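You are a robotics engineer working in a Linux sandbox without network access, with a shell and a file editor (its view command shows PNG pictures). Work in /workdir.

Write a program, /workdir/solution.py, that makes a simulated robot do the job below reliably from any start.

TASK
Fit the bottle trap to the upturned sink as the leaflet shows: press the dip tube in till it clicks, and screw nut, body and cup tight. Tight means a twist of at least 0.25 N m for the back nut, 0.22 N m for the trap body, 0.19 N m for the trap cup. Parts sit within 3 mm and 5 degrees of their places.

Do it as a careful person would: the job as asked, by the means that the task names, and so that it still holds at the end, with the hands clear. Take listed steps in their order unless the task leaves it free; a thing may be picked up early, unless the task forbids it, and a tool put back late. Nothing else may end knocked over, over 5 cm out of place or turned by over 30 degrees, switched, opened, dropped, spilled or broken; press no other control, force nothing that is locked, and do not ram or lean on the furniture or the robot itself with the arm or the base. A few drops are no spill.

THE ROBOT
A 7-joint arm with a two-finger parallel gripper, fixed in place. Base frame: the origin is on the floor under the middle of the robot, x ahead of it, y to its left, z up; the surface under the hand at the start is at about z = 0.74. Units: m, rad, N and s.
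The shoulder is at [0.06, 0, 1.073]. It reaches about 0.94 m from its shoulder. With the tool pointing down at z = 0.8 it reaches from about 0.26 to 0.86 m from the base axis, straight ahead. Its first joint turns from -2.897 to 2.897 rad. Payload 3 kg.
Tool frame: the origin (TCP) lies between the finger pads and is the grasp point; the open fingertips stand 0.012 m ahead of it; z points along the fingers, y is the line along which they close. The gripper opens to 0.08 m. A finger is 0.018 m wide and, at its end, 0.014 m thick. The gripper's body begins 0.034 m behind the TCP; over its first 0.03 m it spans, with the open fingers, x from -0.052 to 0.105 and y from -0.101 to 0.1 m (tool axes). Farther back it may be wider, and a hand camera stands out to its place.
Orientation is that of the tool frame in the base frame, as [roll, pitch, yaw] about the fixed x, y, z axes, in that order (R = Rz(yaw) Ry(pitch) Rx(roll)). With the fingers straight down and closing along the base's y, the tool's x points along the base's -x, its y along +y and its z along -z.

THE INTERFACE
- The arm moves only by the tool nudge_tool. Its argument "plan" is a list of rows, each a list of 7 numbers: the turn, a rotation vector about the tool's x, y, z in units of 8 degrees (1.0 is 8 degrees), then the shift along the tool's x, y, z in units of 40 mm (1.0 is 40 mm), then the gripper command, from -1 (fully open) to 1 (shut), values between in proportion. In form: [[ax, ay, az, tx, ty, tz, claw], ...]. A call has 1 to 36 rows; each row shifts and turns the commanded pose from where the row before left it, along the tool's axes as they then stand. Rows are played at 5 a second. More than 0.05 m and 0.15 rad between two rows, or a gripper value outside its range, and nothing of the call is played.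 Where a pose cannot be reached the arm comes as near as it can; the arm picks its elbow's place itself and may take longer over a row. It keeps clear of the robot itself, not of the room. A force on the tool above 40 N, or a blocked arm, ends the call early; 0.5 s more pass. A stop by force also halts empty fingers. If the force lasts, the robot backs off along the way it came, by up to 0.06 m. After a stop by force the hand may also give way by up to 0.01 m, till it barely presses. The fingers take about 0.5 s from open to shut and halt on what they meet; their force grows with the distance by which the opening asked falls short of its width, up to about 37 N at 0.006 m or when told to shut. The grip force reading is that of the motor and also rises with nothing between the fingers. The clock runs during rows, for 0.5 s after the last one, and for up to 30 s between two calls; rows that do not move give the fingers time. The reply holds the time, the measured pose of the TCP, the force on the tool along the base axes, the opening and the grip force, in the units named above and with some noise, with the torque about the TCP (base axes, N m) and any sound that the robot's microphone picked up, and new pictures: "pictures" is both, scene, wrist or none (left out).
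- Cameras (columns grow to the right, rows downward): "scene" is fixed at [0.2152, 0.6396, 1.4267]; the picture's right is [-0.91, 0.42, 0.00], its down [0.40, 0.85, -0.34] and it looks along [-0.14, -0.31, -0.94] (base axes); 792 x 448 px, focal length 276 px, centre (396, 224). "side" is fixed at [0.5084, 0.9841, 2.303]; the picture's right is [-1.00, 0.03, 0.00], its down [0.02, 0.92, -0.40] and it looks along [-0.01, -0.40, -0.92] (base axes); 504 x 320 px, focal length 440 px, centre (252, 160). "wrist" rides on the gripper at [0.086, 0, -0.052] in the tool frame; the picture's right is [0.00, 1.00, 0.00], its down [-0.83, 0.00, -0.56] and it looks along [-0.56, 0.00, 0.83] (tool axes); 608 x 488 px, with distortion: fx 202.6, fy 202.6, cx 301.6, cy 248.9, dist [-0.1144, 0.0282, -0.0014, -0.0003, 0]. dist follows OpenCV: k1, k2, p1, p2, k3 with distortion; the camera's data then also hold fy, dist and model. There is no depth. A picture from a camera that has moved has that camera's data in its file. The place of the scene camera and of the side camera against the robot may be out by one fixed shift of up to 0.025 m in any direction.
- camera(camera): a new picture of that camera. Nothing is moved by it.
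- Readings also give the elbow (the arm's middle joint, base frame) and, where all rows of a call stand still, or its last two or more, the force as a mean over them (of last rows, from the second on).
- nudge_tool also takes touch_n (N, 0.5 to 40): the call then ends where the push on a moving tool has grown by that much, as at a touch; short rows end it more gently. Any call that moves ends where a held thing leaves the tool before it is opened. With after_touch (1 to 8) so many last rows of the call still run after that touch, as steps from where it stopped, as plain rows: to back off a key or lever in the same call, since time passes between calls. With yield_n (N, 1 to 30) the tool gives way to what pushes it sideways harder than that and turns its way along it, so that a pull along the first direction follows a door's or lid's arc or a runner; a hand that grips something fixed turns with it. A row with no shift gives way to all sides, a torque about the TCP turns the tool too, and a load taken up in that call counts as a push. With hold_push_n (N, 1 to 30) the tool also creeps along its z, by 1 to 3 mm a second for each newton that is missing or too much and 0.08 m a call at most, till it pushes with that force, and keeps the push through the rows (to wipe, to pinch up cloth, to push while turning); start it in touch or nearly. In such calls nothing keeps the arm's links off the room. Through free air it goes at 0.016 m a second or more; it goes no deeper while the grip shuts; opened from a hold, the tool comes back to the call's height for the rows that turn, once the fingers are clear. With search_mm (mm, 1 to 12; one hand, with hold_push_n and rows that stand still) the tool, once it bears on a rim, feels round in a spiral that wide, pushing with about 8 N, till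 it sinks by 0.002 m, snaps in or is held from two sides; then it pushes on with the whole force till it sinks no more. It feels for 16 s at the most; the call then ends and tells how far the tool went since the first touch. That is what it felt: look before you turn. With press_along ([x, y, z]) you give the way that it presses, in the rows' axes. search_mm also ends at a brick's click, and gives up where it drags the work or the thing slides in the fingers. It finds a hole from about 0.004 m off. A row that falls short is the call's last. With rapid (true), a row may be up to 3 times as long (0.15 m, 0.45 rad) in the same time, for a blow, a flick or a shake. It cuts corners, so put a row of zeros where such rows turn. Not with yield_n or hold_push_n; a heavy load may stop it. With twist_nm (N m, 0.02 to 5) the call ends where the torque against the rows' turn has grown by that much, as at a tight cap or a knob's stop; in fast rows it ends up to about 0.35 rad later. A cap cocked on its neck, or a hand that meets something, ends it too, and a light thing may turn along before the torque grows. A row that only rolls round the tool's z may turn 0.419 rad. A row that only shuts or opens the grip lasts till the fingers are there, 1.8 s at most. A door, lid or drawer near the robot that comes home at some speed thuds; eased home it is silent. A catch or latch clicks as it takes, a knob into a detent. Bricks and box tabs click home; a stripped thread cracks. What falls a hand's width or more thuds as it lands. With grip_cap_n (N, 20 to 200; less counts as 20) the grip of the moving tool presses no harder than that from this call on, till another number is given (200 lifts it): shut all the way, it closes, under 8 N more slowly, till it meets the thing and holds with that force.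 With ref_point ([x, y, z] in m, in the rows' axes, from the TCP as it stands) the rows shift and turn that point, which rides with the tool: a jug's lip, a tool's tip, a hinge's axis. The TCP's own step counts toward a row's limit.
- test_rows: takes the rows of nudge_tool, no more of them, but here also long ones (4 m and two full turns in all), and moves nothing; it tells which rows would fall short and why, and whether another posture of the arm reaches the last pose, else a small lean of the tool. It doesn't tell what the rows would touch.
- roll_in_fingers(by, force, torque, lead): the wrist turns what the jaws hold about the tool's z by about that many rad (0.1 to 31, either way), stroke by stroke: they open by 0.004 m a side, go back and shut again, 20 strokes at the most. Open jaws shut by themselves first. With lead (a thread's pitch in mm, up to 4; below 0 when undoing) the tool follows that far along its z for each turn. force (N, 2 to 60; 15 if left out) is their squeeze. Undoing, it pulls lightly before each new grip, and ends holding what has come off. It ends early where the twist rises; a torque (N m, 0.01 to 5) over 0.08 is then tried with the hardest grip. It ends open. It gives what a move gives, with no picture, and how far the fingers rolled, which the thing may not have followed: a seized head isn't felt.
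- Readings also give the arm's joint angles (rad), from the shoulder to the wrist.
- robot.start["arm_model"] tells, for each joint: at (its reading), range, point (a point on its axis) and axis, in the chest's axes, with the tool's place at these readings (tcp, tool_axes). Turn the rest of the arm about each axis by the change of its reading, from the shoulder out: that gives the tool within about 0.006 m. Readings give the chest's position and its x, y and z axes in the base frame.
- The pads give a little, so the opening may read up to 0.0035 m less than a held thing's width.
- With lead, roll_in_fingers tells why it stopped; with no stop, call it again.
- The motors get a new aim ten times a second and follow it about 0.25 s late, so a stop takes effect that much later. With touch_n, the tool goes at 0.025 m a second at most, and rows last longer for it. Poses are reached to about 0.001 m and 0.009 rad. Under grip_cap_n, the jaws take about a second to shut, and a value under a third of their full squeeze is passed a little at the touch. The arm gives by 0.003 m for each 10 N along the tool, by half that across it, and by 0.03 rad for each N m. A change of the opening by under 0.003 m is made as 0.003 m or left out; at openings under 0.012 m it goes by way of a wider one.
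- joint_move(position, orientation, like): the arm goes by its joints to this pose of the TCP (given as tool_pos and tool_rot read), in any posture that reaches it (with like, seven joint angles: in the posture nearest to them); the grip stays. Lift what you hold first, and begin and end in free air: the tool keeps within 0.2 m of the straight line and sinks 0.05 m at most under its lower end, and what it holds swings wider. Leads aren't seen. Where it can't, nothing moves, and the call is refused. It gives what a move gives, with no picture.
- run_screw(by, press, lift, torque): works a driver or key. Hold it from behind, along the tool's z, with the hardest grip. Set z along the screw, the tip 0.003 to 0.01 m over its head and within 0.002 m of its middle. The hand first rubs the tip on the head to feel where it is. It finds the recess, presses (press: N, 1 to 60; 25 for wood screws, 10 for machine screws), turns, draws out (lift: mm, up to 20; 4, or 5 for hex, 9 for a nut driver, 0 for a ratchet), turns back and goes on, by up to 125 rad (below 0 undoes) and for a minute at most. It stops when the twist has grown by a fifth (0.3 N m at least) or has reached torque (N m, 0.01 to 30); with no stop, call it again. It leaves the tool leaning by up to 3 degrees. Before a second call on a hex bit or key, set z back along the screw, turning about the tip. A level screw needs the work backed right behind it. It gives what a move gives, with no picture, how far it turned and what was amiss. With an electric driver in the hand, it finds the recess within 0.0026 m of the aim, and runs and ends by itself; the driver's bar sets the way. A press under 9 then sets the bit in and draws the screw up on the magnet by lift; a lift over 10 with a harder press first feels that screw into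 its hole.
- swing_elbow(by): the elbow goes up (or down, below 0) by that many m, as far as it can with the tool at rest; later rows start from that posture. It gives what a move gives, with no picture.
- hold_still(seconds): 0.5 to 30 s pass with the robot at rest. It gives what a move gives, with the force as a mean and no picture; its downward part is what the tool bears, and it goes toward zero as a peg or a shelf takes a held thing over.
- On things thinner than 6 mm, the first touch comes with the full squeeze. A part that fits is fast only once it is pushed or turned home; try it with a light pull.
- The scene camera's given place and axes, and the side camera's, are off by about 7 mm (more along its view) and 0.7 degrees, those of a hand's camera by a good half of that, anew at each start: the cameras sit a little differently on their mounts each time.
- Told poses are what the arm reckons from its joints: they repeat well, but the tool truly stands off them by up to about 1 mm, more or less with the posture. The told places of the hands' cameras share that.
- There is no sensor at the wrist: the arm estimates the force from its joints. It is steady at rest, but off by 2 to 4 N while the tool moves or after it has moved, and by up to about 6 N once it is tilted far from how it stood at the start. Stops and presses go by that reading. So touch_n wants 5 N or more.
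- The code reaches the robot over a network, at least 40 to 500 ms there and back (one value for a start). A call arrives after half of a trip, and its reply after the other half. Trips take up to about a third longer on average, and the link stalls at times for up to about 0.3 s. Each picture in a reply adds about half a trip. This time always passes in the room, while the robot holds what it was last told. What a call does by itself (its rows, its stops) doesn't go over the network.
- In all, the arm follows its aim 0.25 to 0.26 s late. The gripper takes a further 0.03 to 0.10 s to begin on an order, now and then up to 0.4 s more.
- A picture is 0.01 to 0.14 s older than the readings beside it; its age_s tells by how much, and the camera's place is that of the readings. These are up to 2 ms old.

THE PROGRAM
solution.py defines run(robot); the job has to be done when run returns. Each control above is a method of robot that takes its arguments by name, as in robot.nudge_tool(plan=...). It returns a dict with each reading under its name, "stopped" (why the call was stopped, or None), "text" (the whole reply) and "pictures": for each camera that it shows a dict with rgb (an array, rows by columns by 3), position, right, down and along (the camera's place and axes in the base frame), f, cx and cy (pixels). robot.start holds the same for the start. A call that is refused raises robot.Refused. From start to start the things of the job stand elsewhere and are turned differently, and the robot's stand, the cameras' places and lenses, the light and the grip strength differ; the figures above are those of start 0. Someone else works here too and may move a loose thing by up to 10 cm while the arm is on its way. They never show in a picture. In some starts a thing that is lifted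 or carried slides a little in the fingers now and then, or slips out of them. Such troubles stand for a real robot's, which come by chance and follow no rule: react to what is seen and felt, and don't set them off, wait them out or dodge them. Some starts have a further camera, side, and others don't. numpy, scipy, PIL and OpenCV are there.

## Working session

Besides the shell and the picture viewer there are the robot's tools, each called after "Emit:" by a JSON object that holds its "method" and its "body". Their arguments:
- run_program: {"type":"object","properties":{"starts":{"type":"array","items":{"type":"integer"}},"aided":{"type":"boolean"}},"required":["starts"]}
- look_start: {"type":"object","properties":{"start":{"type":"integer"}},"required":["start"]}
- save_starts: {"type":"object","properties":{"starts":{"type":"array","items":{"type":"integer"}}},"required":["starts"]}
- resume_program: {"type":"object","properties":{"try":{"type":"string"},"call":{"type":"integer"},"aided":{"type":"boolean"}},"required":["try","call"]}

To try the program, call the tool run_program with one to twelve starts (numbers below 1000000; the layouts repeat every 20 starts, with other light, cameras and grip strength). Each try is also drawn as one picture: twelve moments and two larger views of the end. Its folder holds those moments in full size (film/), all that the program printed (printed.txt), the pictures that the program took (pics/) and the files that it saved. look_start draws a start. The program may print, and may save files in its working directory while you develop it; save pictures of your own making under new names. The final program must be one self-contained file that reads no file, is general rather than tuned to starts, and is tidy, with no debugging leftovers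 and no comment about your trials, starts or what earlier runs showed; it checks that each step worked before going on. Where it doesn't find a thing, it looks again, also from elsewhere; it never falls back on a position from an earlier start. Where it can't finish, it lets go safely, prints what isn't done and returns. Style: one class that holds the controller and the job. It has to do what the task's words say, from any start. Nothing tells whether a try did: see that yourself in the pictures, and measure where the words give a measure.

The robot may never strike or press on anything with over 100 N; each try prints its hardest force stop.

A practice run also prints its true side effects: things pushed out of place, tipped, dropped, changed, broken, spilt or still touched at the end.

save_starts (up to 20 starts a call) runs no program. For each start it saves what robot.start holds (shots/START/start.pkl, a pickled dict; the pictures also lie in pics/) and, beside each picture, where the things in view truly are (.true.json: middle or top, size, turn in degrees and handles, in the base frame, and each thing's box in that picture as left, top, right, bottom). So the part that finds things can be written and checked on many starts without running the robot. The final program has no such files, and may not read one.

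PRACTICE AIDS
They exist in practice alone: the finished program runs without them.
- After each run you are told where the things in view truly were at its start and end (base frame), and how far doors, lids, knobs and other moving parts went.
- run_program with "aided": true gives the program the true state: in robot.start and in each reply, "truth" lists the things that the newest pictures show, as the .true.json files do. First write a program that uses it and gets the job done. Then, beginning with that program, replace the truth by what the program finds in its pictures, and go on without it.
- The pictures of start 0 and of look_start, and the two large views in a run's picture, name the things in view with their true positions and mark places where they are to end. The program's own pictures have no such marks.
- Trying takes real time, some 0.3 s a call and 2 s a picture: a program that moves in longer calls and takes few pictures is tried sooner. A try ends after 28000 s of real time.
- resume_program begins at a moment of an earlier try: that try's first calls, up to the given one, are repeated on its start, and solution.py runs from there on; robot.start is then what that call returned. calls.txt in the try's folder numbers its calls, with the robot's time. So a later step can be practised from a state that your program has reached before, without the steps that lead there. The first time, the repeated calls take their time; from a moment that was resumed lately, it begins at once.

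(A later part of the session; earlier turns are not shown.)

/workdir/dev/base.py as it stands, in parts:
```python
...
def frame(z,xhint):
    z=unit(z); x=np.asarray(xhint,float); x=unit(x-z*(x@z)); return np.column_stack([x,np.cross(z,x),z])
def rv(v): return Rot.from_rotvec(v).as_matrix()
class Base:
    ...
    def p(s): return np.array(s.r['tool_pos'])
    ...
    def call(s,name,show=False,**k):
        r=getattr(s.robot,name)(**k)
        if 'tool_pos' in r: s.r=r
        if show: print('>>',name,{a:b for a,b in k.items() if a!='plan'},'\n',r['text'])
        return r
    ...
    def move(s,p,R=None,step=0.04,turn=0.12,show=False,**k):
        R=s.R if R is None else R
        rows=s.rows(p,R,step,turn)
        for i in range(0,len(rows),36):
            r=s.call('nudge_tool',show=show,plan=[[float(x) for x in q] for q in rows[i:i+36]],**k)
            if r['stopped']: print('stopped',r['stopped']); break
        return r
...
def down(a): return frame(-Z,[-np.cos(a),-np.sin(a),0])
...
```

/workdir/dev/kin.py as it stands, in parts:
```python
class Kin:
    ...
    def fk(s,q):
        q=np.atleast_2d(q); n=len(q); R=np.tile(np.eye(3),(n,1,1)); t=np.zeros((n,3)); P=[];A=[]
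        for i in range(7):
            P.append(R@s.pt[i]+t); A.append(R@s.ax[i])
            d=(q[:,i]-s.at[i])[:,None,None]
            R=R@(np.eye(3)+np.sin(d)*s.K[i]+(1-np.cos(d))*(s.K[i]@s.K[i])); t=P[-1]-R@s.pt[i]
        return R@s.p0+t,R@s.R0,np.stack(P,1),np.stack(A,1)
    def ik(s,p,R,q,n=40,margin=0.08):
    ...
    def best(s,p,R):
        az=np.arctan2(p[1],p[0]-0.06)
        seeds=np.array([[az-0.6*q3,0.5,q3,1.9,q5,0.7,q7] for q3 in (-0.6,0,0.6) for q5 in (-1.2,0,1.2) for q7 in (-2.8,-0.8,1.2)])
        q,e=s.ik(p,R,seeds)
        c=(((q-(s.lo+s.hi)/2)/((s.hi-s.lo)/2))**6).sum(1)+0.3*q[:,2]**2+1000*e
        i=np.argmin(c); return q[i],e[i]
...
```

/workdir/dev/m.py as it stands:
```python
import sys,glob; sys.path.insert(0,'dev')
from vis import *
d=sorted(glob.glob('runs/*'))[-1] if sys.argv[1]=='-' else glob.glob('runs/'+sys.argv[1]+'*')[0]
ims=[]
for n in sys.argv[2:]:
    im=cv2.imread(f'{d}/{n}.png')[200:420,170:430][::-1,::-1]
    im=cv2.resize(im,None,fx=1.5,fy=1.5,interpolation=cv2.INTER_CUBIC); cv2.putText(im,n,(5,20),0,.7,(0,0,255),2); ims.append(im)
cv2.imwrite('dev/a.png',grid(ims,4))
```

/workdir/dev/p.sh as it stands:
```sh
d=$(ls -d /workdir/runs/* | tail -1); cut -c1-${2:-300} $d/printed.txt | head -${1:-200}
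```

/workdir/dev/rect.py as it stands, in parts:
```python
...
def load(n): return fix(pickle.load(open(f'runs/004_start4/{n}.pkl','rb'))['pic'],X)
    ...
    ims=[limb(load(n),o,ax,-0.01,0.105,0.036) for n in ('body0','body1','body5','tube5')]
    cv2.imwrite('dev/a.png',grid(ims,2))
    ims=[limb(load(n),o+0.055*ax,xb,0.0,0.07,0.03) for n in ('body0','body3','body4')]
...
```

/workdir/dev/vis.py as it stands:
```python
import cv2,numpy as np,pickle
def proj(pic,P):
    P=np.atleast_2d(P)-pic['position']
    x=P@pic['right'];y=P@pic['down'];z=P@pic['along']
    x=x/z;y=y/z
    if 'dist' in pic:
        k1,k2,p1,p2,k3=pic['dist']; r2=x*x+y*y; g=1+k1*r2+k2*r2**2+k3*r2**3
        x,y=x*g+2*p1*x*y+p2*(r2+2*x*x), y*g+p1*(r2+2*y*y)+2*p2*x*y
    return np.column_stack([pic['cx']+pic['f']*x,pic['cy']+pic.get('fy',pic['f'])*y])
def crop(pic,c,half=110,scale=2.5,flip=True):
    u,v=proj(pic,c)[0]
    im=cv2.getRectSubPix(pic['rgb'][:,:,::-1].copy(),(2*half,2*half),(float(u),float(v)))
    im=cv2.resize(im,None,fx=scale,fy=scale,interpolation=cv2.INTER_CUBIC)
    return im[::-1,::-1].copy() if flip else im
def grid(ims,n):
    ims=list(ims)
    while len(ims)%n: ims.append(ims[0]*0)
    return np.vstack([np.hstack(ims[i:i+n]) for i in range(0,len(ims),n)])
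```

```bash
cd /workdir; sh dev/p.sh 90 260; python3 dev/m.py - c0 c1 c2 c3 c4 c5
```

```text
rel t 550.5 p [0.433, 0.2261, 0.9728] rot [-3.14, 0.974, -0.52] F [-6.0, -4.9, 25.1] T [-0.14, 0.43, 0.13] op 0.0234 27.3 q7 -2.616 
pull t 551.5 p [0.4329, 0.2261, 0.9728] rot [-3.14, 0.972, -0.518] F [-3.3, -4.9, 21.6] T [-0.14, 0.42, 0.18] op 0.0234 26.8 q7 -2.616 
    dip tube ([0.429, 0.228, 0.936], [0.026, 0.026, 0.098], 'yaw', -6.0, 'tilt', 0, 'in tool', array([0.028 , 0.0003, 0.0243]))
pull t 552.5 p [0.4329, 0.2261, 0.9728] rot [-3.138, 0.97, -0.518] F [-1.8, -4.7, 15.2] T [-0.1, 0.39, 0.18] op 0.0234 26.6 q7 -2.616 
    dip tube ([0.429, 0.228, 0.936], [0.026, 0.026, 0.098], 'yaw', -6.0, 'tilt', 0, 'in tool', array([0.0279, 0.0004, 0.0244]))
pull t 553.5 p [0.4329, 0.2261, 0.9728] rot [-3.138, 0.97, -0.518] F [-1.3, -4.5, 12.2] T [-0.09, 0.34, 0.19] op 0.0234 27.1 q7 -2.616 
    dip tube ([0.429, 0.228, 0.936], [0.026, 0.026, 0.098], 'yaw', -7.0, 'tilt', 0, 'in tool', array([0.0279, 0.0004, 0.0244]))
    dip tube ([0.429, 0.228, 0.936], [0.026, 0.026, 0.098], 'yaw', -7.0, 'tilt', 0, 'in tool', array([0.0754, 0.0014, 0.0959]))
ik [ 0.0279  0.7304  0.0188  1.2998 -0.0139  1.1116  0.0479] 0.0
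got [0.038, 0.728, 0.005, 1.306, -0.007, 1.108, 0.045]
above t 563.7 p [0.8546, 0.0261, 0.8426] rot [3.136, -0.002, 3.141] F [-1.0, 1.5, 0.9] T [-0.27, -0.01, -0.09] op 0.0755 0.1 q7 0.031 
    trap cup ([0.855, 0.025, 0.778], [0.058, 0.058, 0.053], 'yaw', -68.0, 'tilt', 0, 'in tool', array([-0.0005, -0.0015,  0.0646]))
at t 566.9 p [0.8547, 0.0247, 0.7849] rot [-3.138, -0.002, -3.141] F [-0.3, 0.2, -0.2] T [-0.04, 0.04, 0.04] op 0.0755 0.1 q7 0.033 
grip t 568.3 p [0.8547, 0.0247, 0.7851] rot [-3.138, -0.002, -3.141] F [-0.3, 0.2, -0.1] T [-0.04, 0.05, 0.05] op 0.0563 26.5 q7 0.033 ['mean force: [-0.3, 0.15, -0.08]']
    trap cup ([0.855, 0.025, 0.778], [0.058, 0.058, 0.053], 'yaw', -68.0, 'tilt', 0, 'in tool', array([-0.0003,  0.0003,  0.0071]))
    trap cup ([0.428, 0.228, 1.04], [0.058, 0.058, 0.053], 'yaw', 62.0, 'tilt', 0, 'in tool', array([-0.0003,  0.0009,  0.0069]))
    trap cup ([0.429, 0.228, 0.995], [0.058, 0.058, 0.053], 'yaw', 62.0, 'tilt', 0, 'in tool', array([-0.0004,  0.0007,  0.0067]))
stopped stopped in row 18: the force on the tool changed by as much as was asked; the commanded pose now lies on the row's line, as far along as the tool got
on t 581.5 p [0.4294, 0.228, 0.9852] rot [3.14, -0.006, -0.871] F [-0.1, -0.6, 1.7] T [0.12, 0.09, 0.03] op 0.056 26.4 q7 -1.773 ["stopped in row 18: the force on the tool changed by as much as was asked; the commanded pose now lies on the row's line, as far a
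    trap cup ([0.429, 0.228, 0.979], [0.058, 0.058, 0.053], 'yaw', 62.0, 'tilt', 0, 'in tool', array([-0.0003,  0.0003,  0.0062]))
turn t 585.2 p [0.4295, 0.2289, 0.9834] rot [-3.14, 0.002, 2.068] F [-6.7, 0.4, 8.3] T [-0.04, 0.03, 0.06] op 0.056 27.1 q7 1.473 
[([0.429, 0.228, 0.977], -130.0, 0), ([0.417, 0.234, 0.909], 153.0, 0), ([0.429, 0.228, 0.807], -76.0, 0)]
turn t 594.8 p [0.4293, 0.2287, 0.9817] rot [3.138, 0.004, 2.187] F [-0.4, -1.7, 6.3] T [-0.13, 0.21, -0.13] op 0.0566 26.7 q7 1.379 
[([0.429, 0.228, 0.975], 38.0, 0), ([0.417, 0.235, 0.909], 153.0, 0), ([0.429, 0.228, 0.807], -76.0, 0)]
turn t 604.8 p [0.4294, 0.2287, 0.9799] rot [3.138, -0.002, 2.22] F [-2.5, 3.4, 9.5] T [-0.05, 0.01, -0.13] op 0.0557 26.8 q7 1.356 
[([0.429, 0.228, 0.974], -154.0, 0), ([0.417, 0.234, 0.909], 153.0, 0), ([0.429, 0.228, 0.807], -76.0, 0)]
turn t 614.3 p [0.4296, 0.2281, 0.9782] rot [3.138, 0.0, 2.219] F [-0.3, -1.5, 10.0] T [-0.01, 0.22, 0.07] op 0.0563 27.3 q7 1.368 
[([0.429, 0.228, 0.972], 14.0, 0), ([0.417, 0.235, 0.909], 153.0, 0), ([0.429, 0.228, 0.807], -76.0, 0)]
turn t 624.2 p [0.4295, 0.2282, 0.9773] rot [3.136, 0.002, 2.238] F [-0.8, 1.9, 9.4] T [-0.06, -0.05, 0.04] op 0.0566 26.8 q7 1.353 
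[([0.429, 0.228, 0.97], -178.0, 0), ([0.417, 0.234, 0.909], 153.0, 0), ([0.429, 0.228, 0.807], -76.0, 0)]
turn t 633.2 p [0.4293, 0.2283, 0.9757] rot [-3.14, 0.007, -2.805] F [0.1, 0.3, 0.4] T [-0.11, 0.17, -0.17] op 0.055 26.1 q7 0.152 ['stopped in row 12: the torque grew by the amount asked; the commanded pose is now the measured one']
[([0.429, 0.228, 0.97], 64.0, 0), ([0.418, 0.236, 0.909], 147.0, 0), ([0.429, 0.228, 0.807], -76.0, 0)]
-2.831 0.21 [([0.429, 0.228, 0.969], 63.0, 0), ([0.418, 0.236, 0.909], 147.0, 0), ([0.429, 0.228, 0.807], -76.0, 0)] None
-2.875 0.29 [([0.429, 0.228, 0.969], 60.0, 0), ([0.418, 0.236, 0.909], 147.0, 0), ([0.429, 0.228, 0.807], -76.0, 0)] None
-2.913 0.29 [([0.429, 0.228, 0.969], 58.0, 0), ([0.418, 0.236, 0.909], 147.0, 0), ([0.429, 0.228, 0.807], -76.0, 0)] None
-2.953 0.23 [([0.429, 0.228, 0.969], 56.0, 0), ([0.418, 0.236, 0.909], 147.0, 0), ([0.429, 0.228, 0.807], -76.0, 0)] None
-2.985 0.61 [([0.429, 0.228, 0.969], 56.0, 0), ([0.418, 0.236, 0.909], 147.0, 0), ([0.429, 0.228, 0.807], -76.0, 0)] None
-3.026 0.76 [([0.429, 0.228, 0.969], 56.0, 0), ([0.418, 0.236, 0.909], 147.0, 0), ([0.429, 0.228, 0.807], -76.0, 0)] None
-3.061 0.82 [([0.429, 0.228, 0.969], 56.0, 0), ([0.418, 0.236, 0.909], 147.0, 0), ([0.429, 0.228, 0.807], -76.0, 0)] None
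-3.107 0.74 [([0.429, 0.228, 0.969], 56.0, 0), ([0.418, 0.236, 0.909], 147.0, 0), ([0.429, 0.228, 0.807], -76.0, 0)] None
3.124 0.52 [([0.429, 0.228, 0.969], 56.0, 0), ([0.418, 0.236, 0.909], 147.0, 0), ([0.429, 0.228, 0.807], -76.0, 0)] None
3.088 0.67 [([0.429, 0.228, 0.969], 56.0, 0), ([0.418, 0.236, 0.909], 147.0, 0), ([0.429, 0.228, 0.807], -76.0, 0)] None
3.046 0.63 [([0.429, 0.228, 0.969], 56.0, 0), ([0.418, 0.236, 0.909], 147.0, 0), ([0.429, 0.228, 0.807], -76.0, 0)] None
2.998 0.5 [([0.429, 0.228, 0.969], 56.0, 0), ([0.418, 0.236, 0.909], 147.0, 0), ([0.429, 0.228, 0.807], -76.0, 0)] None
2.958 0.49 [([0.429, 0.228, 0.969], 56.0, 0), ([0.418, 0.236, 0.909], 147.0, 0), ([0.429, 0.228, 0.807], -76.0, 0)] None
2.913 0.35 [([0.429, 0.228, 0.969], 56.0, 0), ([0.418, 0.236, 0.909], 147.0, 0), ([0.429, 0.228, 0.807], -76.0, 0)] None
2.866 0.23 [([0.429, 0.228, 0.969], 56.0, 0), ([0.418, 0.236, 0.909], 147.0, 0), ([0.429, 0.228, 0.807], -77.0, 0)] None
2.831 0.55 [([0.429, 0.228, 0.969], 56.0, 0), ([0.418, 0.236, 0.909], 147.0, 0), ([0.429, 0.228, 0.807], -77.0, 0)] None
2.794 0.81 [([0.429, 0.228, 0.969], 56.0, 0), ([0.418, 0.236, 0.909], 147.0, 0), ([0.429, 0.228, 0.807], -77.0, 0)] None
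2.768 1.06 [([0.429, 0.229, 0.969], 56.0, 0), ([0.418, 0.236, 0.909], 147.0, 0), ([0.429, 0.228, 0.807], -77.0, 0)] None
2.721 1.03 [([0.429, 0.229, 0.969], 56.0, 0), ([0.418, 0.236, 0.909], 147.0, 0), ([0.429, 0.229, 0.807], -77.0, 0)] None
2.679 1.11 [([0.429, 0.229, 0.969], 56.0, 0), ([0.417, 0.236, 0.909], 147.0, 0), ([0.429, 0.229, 0.807], -77.0, 0)] None
    trap cup ([0.429, 0.229, 0.969], [0.058, 0.058, 0.053], 'yaw', 56.0, 'tilt', 0, 'in tool', array([0.0011, 0.0002, 0.0453]))
```

```bash
cd /workdir; cat > dev/lay.py <<'EOF'
import json,glob,pickle,numpy as np
np.set_printoptions(precision=3,suppress=True,linewidth=200)
names=set()
for s in range(20):
    T={};B=[]
    for f in glob.glob(f'shots/{s}/pics/*.true.json'):
        j=json.load(open(f)); 
        for t in (j['things'] if isinstance(j,dict) else j):
            names.add(t['name'])
            if t['name']=='parts board':
                if not any(np.allclose(t['centre'],b['centre']) for b in B): B.append(t)
            else: T[t['name']]=t
    st=pickle.load(open(f'shots/{s}/start.pkl','rb'))
    k=np.array(T['upturned steel sink']['centre'][:2])
    B.sort(key=lambda b:b['centre'][2])
    u=np.array(B[-1]['centre'][:2])-B[0]['centre'][:2] if len(B)==2 else np.array([np.cos(np.radians(B[0]['yaw'])),np.sin(np.radians(B[0]['yaw']))])
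    u/=np.linalg.norm(u); v=np.array([-u[1],u[0]]); L=lambda p:np.array([(np.array(p[:2])-k)@u,(np.array(p[:2])-k)@v])
    print(s,'sink r %.2f az %.0f'%(np.hypot(*k),np.degrees(np.arctan2(k[1],k[0]))),'row %.0f'%np.degrees(np.arctan2(u[1],u[0])),'tool',np.array(st['tool_pos']),'B',[(L(b['centre']),b['yaw']) for b in B].__repr__().replace('array',''),'leaf',(L(T['leaflet']['centre']),T['leaflet']['yaw']) if 'leaflet' in T else None,'base',L([0,0]))
print(names)
EOF
python3 dev/lay.py; python3 - <<'EOF'
import pickle
exec(open('/workdir/dev/base.py').read()); exec(open('/workdir/dev/kin.py').read())
st=pickle.load(open('/workdir/shots/0/start.pkl','rb')); k=Kin(st)
q=np.array([[0,0.5,0,1.9,0,0.7,0]]); tp,tR,P,A=k.fk(q); print((P[0]-tp[0])@tR[0])
for tilt in (-30,-15,0,10,20,30,45):
  out=[]
  for xs in (1,-1):
    t=np.radians(tilt); R=frame([np.sin(t),0,-np.cos(t)],[xs,0,0])
    out.append(max(r for r in np.arange(0.6,1.05,0.01) if r<0.61 or k.best(np.array([r,0,0.77]),R)[1]<1e-3))
  print(tilt,out)
print([ (s,pickle.load(open(f'/workdir/shots/{s}/start.pkl','rb'))['chest position']) for s in range(0,20,3)])
EOF
```

```text
0 sink r 0.62 az 36 row -45 tool [0.195 0.453 1.026] B [(([-0.312,  0.009]), -45.0)] leaf None base [-0.098 -0.612]
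1 sink r 0.53 az 44 row -44 tool [0.424 0.273 1.066] B [(([0.305, 0.044]), -44.0)] leaf None base [-0.018 -0.531]
2 sink r 0.58 az 50 row -45 tool [0.39  0.13  1.093] B [(([0.32 , 0.001]), -45.0)] leaf None base [ 0.05  -0.575]
3 sink r 0.63 az 36 row -51 tool [0.264 0.365 1.024] B [(([-0.314, -0.046]), -51.0)] leaf None base [-0.035 -0.632]
4 sink r 0.49 az 45 row -55 tool [0.224 0.309 1.036] B [(([-0.358, -0.045]), -55.0)] leaf None base [ 0.09  -0.487]
5 sink r 0.59 az 39 row -44 tool [0.353 0.434 1.03 ] B [(([-0.331,  0.031]), -44.0)] leaf (array([-0.094,  0.34 ]), -31.0) base [-0.072 -0.581]
6 sink r 0.65 az 41 row -48 tool [-0.012  0.497  1.049] B [(([-0.321, -0.005]), -48.0)] leaf None base [-0.015 -0.653]
[[ 0.6321 -0.0001 -0.2193]
 [ 0.6321 -0.0001 -0.2193]
 [ 0.4692 -0.0001 -0.4901]
 [ 0.3984 -0.0001 -0.4476]
 [ 0.088  -0.0001 -0.207 ]
 [ 0.088  -0.0001 -0.207 ]
 [ 0.     -0.0001 -0.1   ]]
-30 [np.float64(0.7400000000000001), np.float64(0.7400000000000001)]
-15 [np.float64(0.8000000000000002), np.float64(0.8000000000000002)]
0 [np.float64(0.8600000000000002), np.float64(0.8600000000000002)]
10 [np.float64(0.8900000000000002), np.float64(0.8900000000000002)]
20 [np.float64(0.9200000000000003), np.float64(0.9200000000000003)]
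30 [np.float64(0.9400000000000003), np.float64(0.9400000000000003)]
45 [np.float64(0.9500000000000003), np.float64(0.9500000000000003)]
[(0, [0.0001, 0.0002, 1.0732]), (3, [0.0, 0.0001, 1.0728]), (6, [0.0, 0.0, 1.073]), (9, [0.0001, -0.0, 1.073]), (12, [0.0, -0.0001, 1.073]), (15, [0.0001, 0.0002, 1.073]), (18, [0.0, 0.0001, 1.0731])]Traceback (most recent call last):
  File "/workdir/dev/lay.py", line 16, in <module>
    u=np.array(B[-1]['centre'][:2])-B[0]['centre'][:2] if len(B)==2 else np.array([np.cos(np.radians(B[0]['yaw'])),np.sin(np.radians(B[0]['yaw']))])
                                                                                                     ~^^^
IndexError: list index out of range
```

```bash
cd /workdir; cat > dev/collect.py <<'EOF'
def run(robot):
    b=Base(robot); k=Kin(robot.start); T={}; B=[]; data=[]
    def shot(tag):
        r=robot.camera(camera='wrist'); data.append(dict(tag=tag,pic=r['pictures']['wrist'],truth=r['truth'],p=b.p,R=b.R,opening=b.r['opening'],q=b.r['joint angles']))
        for t in r['truth']:
            if t['name']=='parts board':
                B[:]=[x for x in B if x['centre'][2]!=t['centre'][2]]+[t]
            else: T[t['name']]=t
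    def go(p,R):
        q,e=k.best(np.array(p),R)
        if e>1e-3: return False
        if np.linalg.norm(p-b.p)>0.15 and min(p[2],b.p[2])<0.95:
            b.move([b.p[0],b.p[1],max(b.p[2],0.96)])
            if p[2]<0.95: 
                b.move(np.array([p[0],p[1],0.96])*[0.9,0.9,1])
        q0=np.array(b.r['joint angles']); qq,ee=k.ik(np.array(p),R,q0,n=60)
        if ee[0]<1e-3 and np.abs(qq[0]-q).max()<1.0 and np.abs(qq[0]-q0).max()<2.2: b.move(p,R,turn=0.145,step=0.045)
        else:
            up=max(0,0.95-min(p[2],b.p[2]))
            if up: b.move(b.p+Z*up)
            try: b.call('joint_move',position=[float(x) for x in p+Z*up],orientation=[float(x) for x in Rot.from_matrix(R).as_euler('xyz')],like=[float(x) for x in q])
            except robot.Refused as e: print('refused',e); return False
            b.move(p,R)
        return True
    def view(c,az,lean,dist,off=0.17):
        R=rv(np.array([np.sin(az),-np.cos(az),0])*lean)@down(az)
        d=R@b.cam_R@np.array([0,-np.sin(off),np.cos(off)])
        return c-d*dist-R@b.cam_p,R
    az=np.arctan2(b.p[1],b.p[0])
    pol=lambda r,a,z:np.array([r*np.cos(a),r*np.sin(a),z])
    b.move(pol(0.45,az,1.2),down(az)); shot('first')
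    s=np.array(T['upturned steel sink']['centre']); az=np.arctan2(s[1],s[0]); r=np.hypot(*s[:2])
    for da in (0,0.55,-0.55):
        go(pol(r+(0.08 if da else -0.03),az+da,1.13),down(az+da)); shot('over')
    s=np.array(T['upturned steel sink']['centre']); s[2]=0.874
    for a,lean,dist,off in ((0,0,0.13,0.1),(1.5,0.1,0.2,0.3),(-1.5,0.1,0.12,0.0),(-1.9,-0.3,0.14,0.5),(2.9,-0.2,0.25,0.2),(0.3,0.4,0.12,-0.1)):
        if go(*view(s,az+a,lean,dist,off)): shot('sink')
    for names in (('rubber seal','plastic washer','stepped gasket','back nut'),('trap body','dip tube','trap cup')):
        c=np.mean([T[n]['centre'] for n in names],0); a0=np.arctan2(c[1],c[0])
        for a in (0.7,-0.7):
            if go(*view(c,a0+a,0,0.3,0.25)): shot('board')
        for n in names:
            c=np.array(T[n]['centre']); a0=np.arctan2(c[1],c[0]); far=np.hypot(*c[:2])>0.8
            for a in (0.7,-0.7):
                if go(*view(c,a0+a,0.35 if far else 0.2,0.2)): shot(n)
            if n=='dip tube':
                y=np.radians(T[n]['yaw']); ax=np.array([np.sin(y),-np.cos(y),0]); c=np.array(T[n]['centre'])
                for e in (1,-1):
                    if go(*view(c+e*0.049*ax,a0,0.3 if far else 0,0.125,0.45)): shot('end')
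    pickle.dump(data,open('data.pkl','wb'))
EOF
cat dev/base.py dev/kin.py dev/collect.py > solution.py
```

```text
(no output)
```

Emit:
{"method": "run_program", "body": {"starts": [20,23], "aided": true}}

```text
start 20: the program ran to its end; ended at 112 s after 72 calls; force stops 0; side effects: none; picture: runs/026_start20/film.png
truly, at the start (base frame, m): upturned steel sink middle [0.502, 0.364, 0.807], turned 26.0 degrees; rubber seal middle [0.338, 0.563, 0.762], turned -45.0 degrees; plastic washer middle [0.26, 0.641, 0.762], turned -45.0 degrees; stepped gasket middle [0.224, 0.548, 0.757], turned 44.0 degrees; back nut middle [0.408, 0.692, 0.756], turned -62.0 degrees; trap body middle [0.739, 0.215, 0.777], turned 6.0 degrees; dip tube middle [0.897, 0.195, 0.761], turned -46.0 degrees; trap cup middle [0.812, 0.074, 0.778], turned 148.0 degrees; parts board middle [0.288, 0.591, 0.75], turned -45.0 degrees
truly, at the end (base frame, m): upturned steel sink middle [0.502, 0.364, 0.807], turned 26.0 degrees; rubber seal middle [0.338, 0.563, 0.762], turned -45.0 degrees; plastic washer middle [0.26, 0.641, 0.762], turned -45.0 degrees; stepped gasket middle [0.224, 0.548, 0.757], turned 44.0 degrees; back nut middle [0.408, 0.692, 0.756], turned -62.0 degrees; trap body middle [0.739, 0.215, 0.777], turned 6.0 degrees; dip tube middle [0.897, 0.195, 0.761], turned -46.0 degrees; trap cup middle [0.812, 0.074, 0.778], turned 148.0 degrees; parts board middle [0.742, 0.12, 0.761], turned -41.0 degrees

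start 23: the program ran to its end; ended at 109 s after 74 calls; force stops 0; side effects: none; picture: runs/026_start23/film.png
truly, at the start (base frame, m): upturned steel sink middle [0.513, 0.371, 0.807], turned -41.0 degrees; rubber seal middle [0.326, 0.552, 0.762], turned -51.0 degrees; plastic washer middle [0.257, 0.638, 0.762], turned -51.0 degrees; stepped gasket middle [0.189, 0.577, 0.757], turned -38.0 degrees; back nut middle [0.312, 0.438, 0.757], turned 35.0 degrees; trap body middle [0.936, 0.147, 0.77], turned -64.0 degrees; dip tube middle [0.647, 0.189, 0.765], turned -42.0 degrees; trap cup middle [0.821, 0.216, 0.778], turned -11.0 degrees; parts board middle [0.733, 0.164, 0.761], turned -45.0 degrees
truly, at the end (base frame, m): upturned steel sink middle [0.513, 0.371, 0.807], turned -41.0 degrees; rubber seal middle [0.326, 0.552, 0.762], turned -51.0 degrees; plastic washer middle [0.257, 0.638, 0.762], turned -51.0 degrees; stepped gasket middle [0.189, 0.577, 0.757], turned -38.0 degrees; back nut middle [0.312, 0.438, 0.757], turned 35.0 degrees; trap body middle [0.936, 0.147, 0.77], turned -64.0 degrees; dip tube middle [0.647, 0.189, 0.765], turned -42.0 degrees; trap cup middle [0.821, 0.216, 0.778], turned -11.0 degrees; parts board middle [0.733, 0.164, 0.761], turned -45.0 degrees; leaflet middle [0.779, 0.543, 0.873], turned -41.0 degrees
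```

```bash
cd /workdir; python3 - <<'EOF'
import sys,glob; sys.path.insert(0,'dev')
from vis import *
d=pickle.load(open(sorted(glob.glob('runs/*start23/data.pkl'))[-1],'rb')); ims=[]
for x in d:
    im=cv2.resize(x['pic']['rgb'][::-1,::-1,::-1],None,fx=0.42,fy=0.42,interpolation=cv2.INTER_AREA); cv2.putText(im,x['tag'],(3,14),0,.5,(0,255,255),1); ims.append(im)
cv2.imwrite('dev/a.png',grid(ims,6))
EOF
```

```text
(no output)
```

View /workdir/dev/a.png

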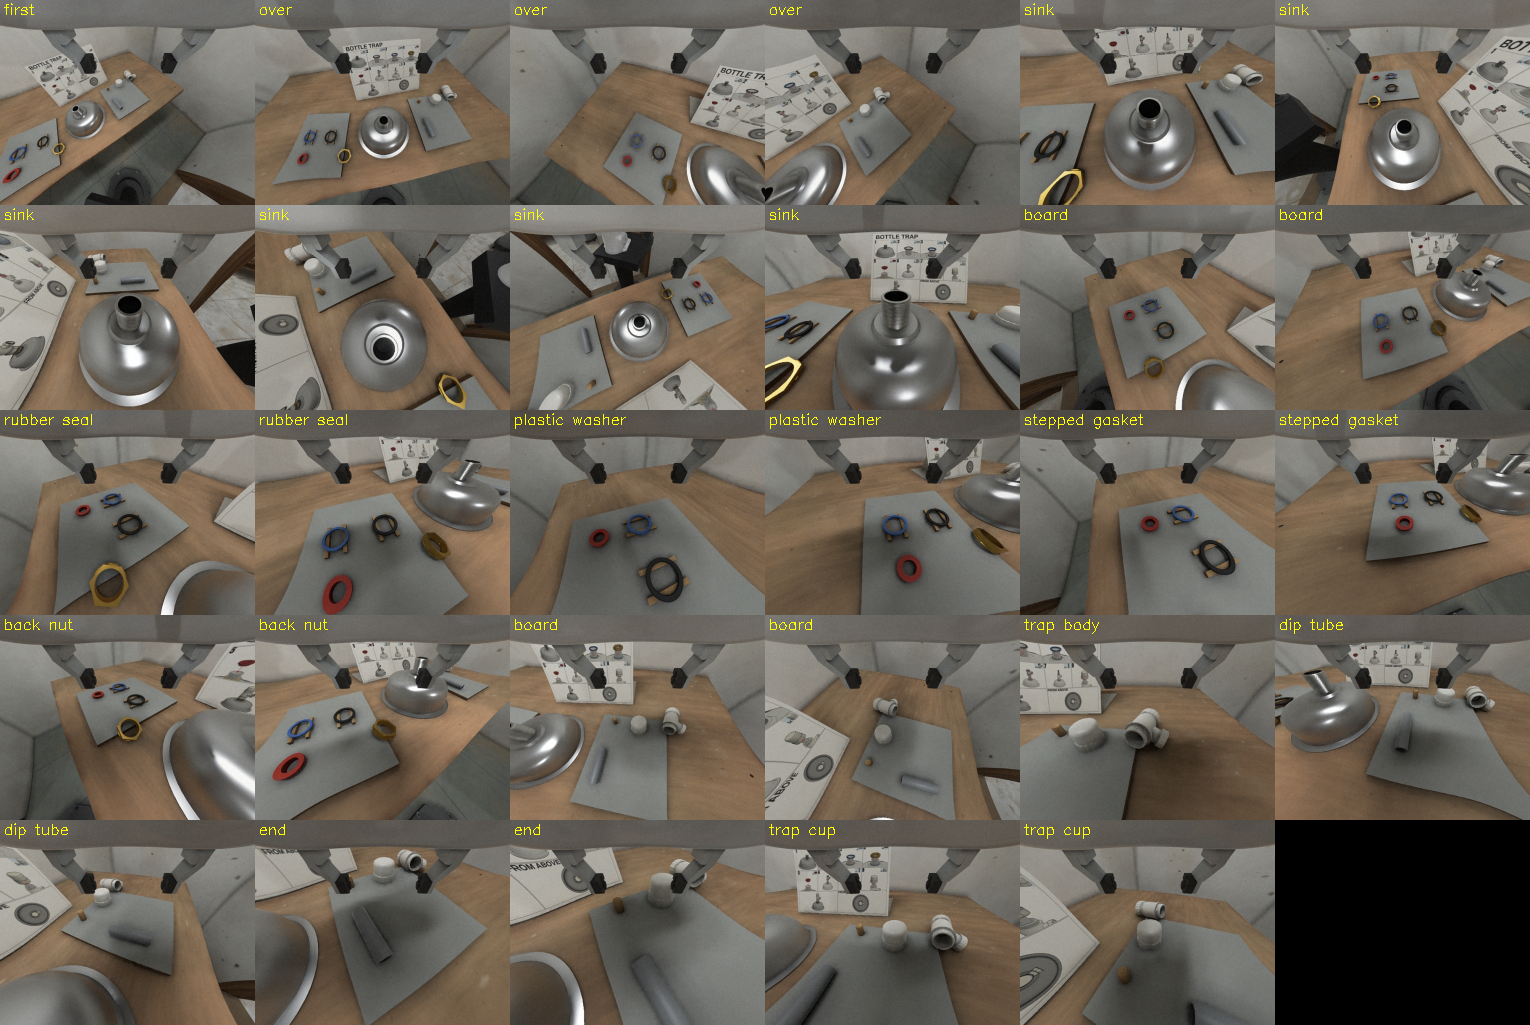

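Emit:
{"method": "run_program", "body": {"starts": [21,22,24,25,26,27,28,29,30], "aided": true}}

```text
start 21: the program ran to its end; ended at 109 s after 78 calls; force stops 0; side effects: none; picture: runs/027_start21/film.png
truly, at the start (base frame, m): upturned steel sink middle [0.382, 0.369, 0.807], turned 142.0 degrees; rubber seal middle [0.246, 0.601, 0.762], turned -46.0 degrees; plastic washer middle [0.17, 0.681, 0.762], turned -46.0 degrees; stepped gasket middle [0.12, 0.592, 0.757], turned -108.0 degrees; back nut middle [0.168, 0.794, 0.756], turned 81.0 degrees; trap body middle [0.844, 0.218, 0.771], turned 3.0 degrees; dip tube middle [0.575, 0.177, 0.765], turned 63.0 degrees; trap cup middle [0.695, 0.176, 0.778], turned 64.0 degrees; parts board middle [0.197, 0.631, 0.75], turned -46.0 degrees; leaflet middle [0.622, 0.621, 0.873], turned -43.0 degrees
truly, at the end (base frame, m): upturned steel sink middle [0.382, 0.369, 0.807], turned 142.0 degrees; rubber seal middle [0.246, 0.601, 0.762], turned -46.0 degrees; plastic washer middle [0.17, 0.681, 0.762], turned -46.0 degrees; stepped gasket middle [0.12, 0.592, 0.757], turned -108.0 degrees; back nut middle [0.168, 0.794, 0.756], turned 81.0 degrees; trap body middle [0.844, 0.218, 0.771], turned 3.0 degrees; dip tube middle [0.575, 0.177, 0.765], turned 63.0 degrees; trap cup middle [0.695, 0.176, 0.778], turned 64.0 degrees; parts board middle [0.632, 0.189, 0.761], turned -44.0 degrees; leaflet middle [0.622, 0.621, 0.873], turned -43.0 degrees

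start 22: the program ran to its end; ended at 116 s after 70 calls; force stops 0; side effects: none; picture: runs/027_start22/film.png
truly, at the start (base frame, m): upturned steel sink middle [0.371, 0.442, 0.807], turned -45.0 degrees; rubber seal middle [0.149, 0.628, 0.762], turned -51.0 degrees; plastic washer middle [0.08, 0.713, 0.762], turned -51.0 degrees; stepped gasket middle [0.205, 0.706, 0.757], turned 142.0 degrees; back nut middle [0.245, 0.611, 0.759], turned 132.0 degrees; trap body middle [0.517, 0.331, 0.772], turned -142.0 degrees; dip tube middle [0.542, 0.235, 0.764], turned -159.0 degrees; trap cup middle [0.728, 0.204, 0.778], turned -89.0 degrees; parts board middle [0.103, 0.661, 0.75], turned -51.0 degrees; leaflet middle [0.544, 0.693, 0.873], turned -59.0 degrees
truly, at the end (base frame, m): upturned steel sink middle [0.371, 0.442, 0.807], turned -45.0 degrees; rubber seal middle [0.149, 0.628, 0.762], turned -51.0 degrees; plastic washer middle [0.08, 0.713, 0.762], turned -51.0 degrees; stepped gasket middle [0.205, 0.706, 0.757], turned 142.0 degrees; back nut middle [0.245, 0.611, 0.759], turned 132.0 degrees; trap body middle [0.517, 0.331, 0.772], turned -142.0 degrees; dip tube middle [0.542, 0.235, 0.764], turned -159.0 degrees; trap cup middle [0.728, 0.204, 0.778], turned -89.0 degrees; parts board middle [0.598, 0.216, 0.761], turned -45.0 degrees

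start 24: the program ran to its end; ended at 107 s after 72 calls; force stops 0; side effects: none; picture: runs/027_start24/film.png
truly, at the start (base frame, m): upturned steel sink middle [0.347, 0.353, 0.807], turned 55.0 degrees; rubber seal middle [0.149, 0.583, 0.762], turned -55.0 degrees; plastic washer middle [0.086, 0.674, 0.762], turned -55.0 degrees; stepped gasket middle [0.122, 0.733, 0.757], turned 123.0 degrees; back nut middle [0.236, 0.702, 0.756], turned -76.0 degrees; trap body middle [0.501, 0.156, 0.777], turned -10.0 degrees; dip tube middle [0.613, 0.233, 0.765], turned -11.0 degrees; trap cup middle [0.692, 0.185, 0.778], turned -53.0 degrees; parts board middle [0.105, 0.62, 0.75], turned -55.0 degrees; leaflet middle [0.627, 0.523, 0.873], turned -45.0 degrees
truly, at the end (base frame, m): upturned steel sink middle [0.347, 0.353, 0.807], turned 55.0 degrees; rubber seal middle [0.149, 0.583, 0.762], turned -55.0 degrees; plastic washer middle [0.086, 0.674, 0.762], turned -55.0 degrees; stepped gasket middle [0.122, 0.733, 0.757], turned 123.0 degrees; back nut middle [0.236, 0.702, 0.756], turned -76.0 degrees; trap body middle [0.501, 0.156, 0.777], turned -10.0 degrees; dip tube middle [0.613, 0.233, 0.765], turned -11.0 degrees; trap cup middle [0.692, 0.185, 0.778], turned -53.0 degrees; parts board middle [0.577, 0.137, 0.761], turned -39.0 degrees; leaflet middle [0.627, 0.523, 0.873], turned -45.0 degrees

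start 25: the program ran to its end; ended at 106 s after 70 calls; force stops 0; side effects: none; picture: runs/027_start25/film.png
truly, at the start (base frame, m): upturned steel sink middle [0.455, 0.368, 0.807], turned 126.0 degrees; rubber seal middle [0.288, 0.592, 0.762], turned -44.0 degrees; plastic washer middle [0.209, 0.669, 0.762], turned -44.0 degrees; stepped gasket middle [0.162, 0.593, 0.757], turned -137.0 degrees; back nut middle [0.228, 0.788, 0.759], turned -104.0 degrees; trap body middle [0.644, 0.18, 0.777], turned 86.0 degrees; dip tube middle [0.696, 0.302, 0.765], turned -40.0 degrees; trap cup middle [0.77, 0.211, 0.778], turned -175.0 degrees
truly, at the end (base frame, m): upturned steel sink middle [0.455, 0.368, 0.807], turned 126.0 degrees; rubber seal middle [0.288, 0.592, 0.762], turned -44.0 degrees; plastic washer middle [0.209, 0.669, 0.762], turned -44.0 degrees; stepped gasket middle [0.162, 0.593, 0.757], turned -137.0 degrees; back nut middle [0.228, 0.788, 0.759], turned -104.0 degrees; trap body middle [0.644, 0.18, 0.777], turned 86.0 degrees; dip tube middle [0.696, 0.302, 0.765], turned -40.0 degrees; trap cup middle [0.77, 0.211, 0.778], turned -175.0 degrees; parts board middle [0.688, 0.154, 0.761], turned -48.0 degrees

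start 26: the program ran to its end; ended at 105 s after 72 calls; force stops 0; side effects: none; picture: runs/027_start26/film.png
truly, at the start (base frame, m): upturned steel sink middle [0.495, 0.426, 0.807], turned 37.0 degrees; rubber seal middle [0.325, 0.63, 0.762], turned -48.0 degrees; plastic washer middle [0.251, 0.712, 0.762], turned -48.0 degrees; stepped gasket middle [0.168, 0.699, 0.757], turned 120.0 degrees; back nut middle [0.221, 0.783, 0.759], turned 131.0 degrees; trap body middle [0.648, 0.167, 0.777], turned -5.0 degrees; dip tube middle [0.885, 0.264, 0.765], turned 37.0 degrees; trap cup middle [0.774, 0.134, 0.778], turned 129.0 degrees; parts board middle [0.277, 0.661, 0.75], turned -48.0 degrees
truly, at the end (base frame, m): upturned steel sink middle [0.495, 0.426, 0.807], turned 37.0 degrees; rubber seal middle [0.325, 0.63, 0.762], turned -48.0 degrees; plastic washer middle [0.251, 0.712, 0.762], turned -48.0 degrees; stepped gasket middle [0.168, 0.699, 0.757], turned 120.0 degrees; back nut middle [0.221, 0.783, 0.759], turned 131.0 degrees; trap body middle [0.648, 0.167, 0.777], turned -5.0 degrees; dip tube middle [0.885, 0.264, 0.765], turned 37.0 degrees; trap cup middle [0.774, 0.134, 0.778], turned 129.0 degrees; parts board middle [0.751, 0.189, 0.761], turned -34.0 degrees; leaflet middle [0.78, 0.577, 0.873], turned -43.0 degrees

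start 27: the program ran to its end; ended at 132 s after 76 calls; force stops 0; side effects: none; picture: runs/027_start27/film.png
truly, at the start (base frame, m): upturned steel sink middle [0.298, 0.383, 0.807], turned -46.0 degrees; rubber seal middle [0.165, 0.65, 0.762], turned -49.0 degrees; plastic washer middle [0.093, 0.734, 0.762], turned -49.0 degrees; stepped gasket middle [0.154, 0.834, 0.757], turned -139.0 degrees; back nut middle [0.26, 0.758, 0.755], turned 59.0 degrees; trap body middle [0.537, 0.299, 0.777], turned -77.0 degrees; dip tube middle [0.774, 0.214, 0.764], turned -161.0 degrees; trap cup middle [0.687, 0.189, 0.778], turned -137.0 degrees; leaflet middle [0.592, 0.642, 0.873], turned -40.0 degrees
truly, at the end (base frame, m): upturned steel sink middle [0.298, 0.383, 0.807], turned -46.0 degrees; rubber seal middle [0.165, 0.65, 0.762], turned -49.0 degrees; plastic washer middle [0.093, 0.734, 0.762], turned -49.0 degrees; stepped gasket middle [0.154, 0.834, 0.757], turned -139.0 degrees; back nut middle [0.26, 0.758, 0.755], turned 59.0 degrees; trap body middle [0.537, 0.299, 0.777], turned -77.0 degrees; dip tube middle [0.774, 0.214, 0.764], turned -161.0 degrees; trap cup middle [0.687, 0.189, 0.778], turned -137.0 degrees; parts board middle [0.605, 0.214, 0.761], turned -42.0 degrees

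start 28: the program ran to its end; ended at 121 s after 74 calls; force stops 0; side effects: none; picture: runs/027_start28/film.png
truly, at the start (base frame, m): upturned steel sink middle [0.473, 0.375, 0.807], turned -44.0 degrees; rubber seal middle [0.3, 0.54, 0.762], turned -47.0 degrees; plastic washer middle [0.226, 0.621, 0.762], turned -47.0 degrees; stepped gasket middle [0.183, 0.512, 0.757], turned 4.0 degrees; back nut middle [0.376, 0.654, 0.758], turned 138.0 degrees; trap body middle [0.643, 0.257, 0.771], turned 77.0 degrees; dip tube middle [0.636, 0.115, 0.765], turned 91.0 degrees; trap cup middle [0.75, 0.106, 0.778], turned 148.0 degrees; parts board middle [0.704, 0.11, 0.761], turned -45.0 degrees
truly, at the end (base frame, m): upturned steel sink middle [0.473, 0.375, 0.807], turned -44.0 degrees; rubber seal middle [0.3, 0.54, 0.762], turned -47.0 degrees; plastic washer middle [0.226, 0.621, 0.762], turned -47.0 degrees; stepped gasket middle [0.183, 0.512, 0.757], turned 4.0 degrees; back nut middle [0.376, 0.654, 0.758], turned 138.0 degrees; trap body middle [0.643, 0.257, 0.771], turned 77.0 degrees; dip tube middle [0.636, 0.115, 0.765], turned 91.0 degrees; trap cup middle [0.75, 0.106, 0.778], turned 148.0 degrees; parts board middle [0.704, 0.11, 0.761], turned -45.0 degrees; leaflet middle [0.698, 0.546, 0.873], turned -41.0 degrees

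start 29: the program ran to its end; ended at 112 s after 74 calls; force stops 0; side effects: none; picture: runs/027_start29/film.png
truly, at the start (base frame, m): upturned steel sink middle [0.394, 0.44, 0.807], turned -47.0 degrees; rubber seal middle [0.201, 0.597, 0.762], turned -51.0 degrees; plastic washer middle [0.132, 0.683, 0.762], turned -51.0 degrees; stepped gasket middle [0.182, 0.734, 0.757], turned 54.0 degrees; back nut middle [0.302, 0.634, 0.759], turned -71.0 degrees; trap body middle [0.513, 0.237, 0.775], turned -9.0 degrees; dip tube middle [0.648, 0.248, 0.765], turned 106.0 degrees; trap cup middle [0.767, 0.205, 0.778], turned -17.0 degrees
truly, at the end (base frame, m): upturned steel sink middle [0.394, 0.44, 0.807], turned -47.0 degrees; rubber seal middle [0.201, 0.597, 0.762], turned -51.0 degrees; plastic washer middle [0.132, 0.683, 0.762], turned -51.0 degrees; stepped gasket middle [0.182, 0.734, 0.757], turned 54.0 degrees; back nut middle [0.302, 0.634, 0.759], turned -71.0 degrees; trap body middle [0.513, 0.237, 0.775], turned -9.0 degrees; dip tube middle [0.648, 0.248, 0.765], turned 106.0 degrees; trap cup middle [0.767, 0.205, 0.778], turned -17.0 degrees; parts board middle [0.628, 0.171, 0.761], turned -52.0 degrees

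start 30: the program ran to its end; ended at 116 s after 75 calls; force stops 0; side effects: none; picture: runs/027_start30/film.png
truly, at the start (base frame, m): upturned steel sink middle [0.46, 0.376, 0.807], turned 136.0 degrees; rubber seal middle [0.255, 0.579, 0.762], turned -41.0 degrees; plastic washer middle [0.172, 0.651, 0.762], turned -41.0 degrees; stepped gasket middle [0.217, 0.759, 0.757], turned -105.0 degrees; back nut middle [0.339, 0.548, 0.756], turned 60.0 degrees; trap body middle [0.499, 0.137, 0.776], turned -155.0 degrees; dip tube middle [0.581, 0.207, 0.764], turned 35.0 degrees; trap cup middle [0.799, 0.16, 0.778], turned -152.0 degrees; parts board middle [0.653, 0.139, 0.761], turned -41.0 degrees
truly, at the end (base frame, m): upturned steel sink middle [0.46, 0.376, 0.807], turned 136.0 degrees; rubber seal middle [0.255, 0.579, 0.762], turned -41.0 degrees; plastic washer middle [0.172, 0.651, 0.762], turned -41.0 degrees; stepped gasket middle [0.217, 0.759, 0.757], turned -105.0 degrees; back nut middle [0.339, 0.548, 0.756], turned 60.0 degrees; trap body middle [0.499, 0.137, 0.776], turned -155.0 degrees; dip tube middle [0.581, 0.207, 0.764], turned 35.0 degrees; trap cup middle [0.799, 0.16, 0.778], turned -152.0 degrees; parts board middle [0.653, 0.139, 0.761], turned -41.0 degrees
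```

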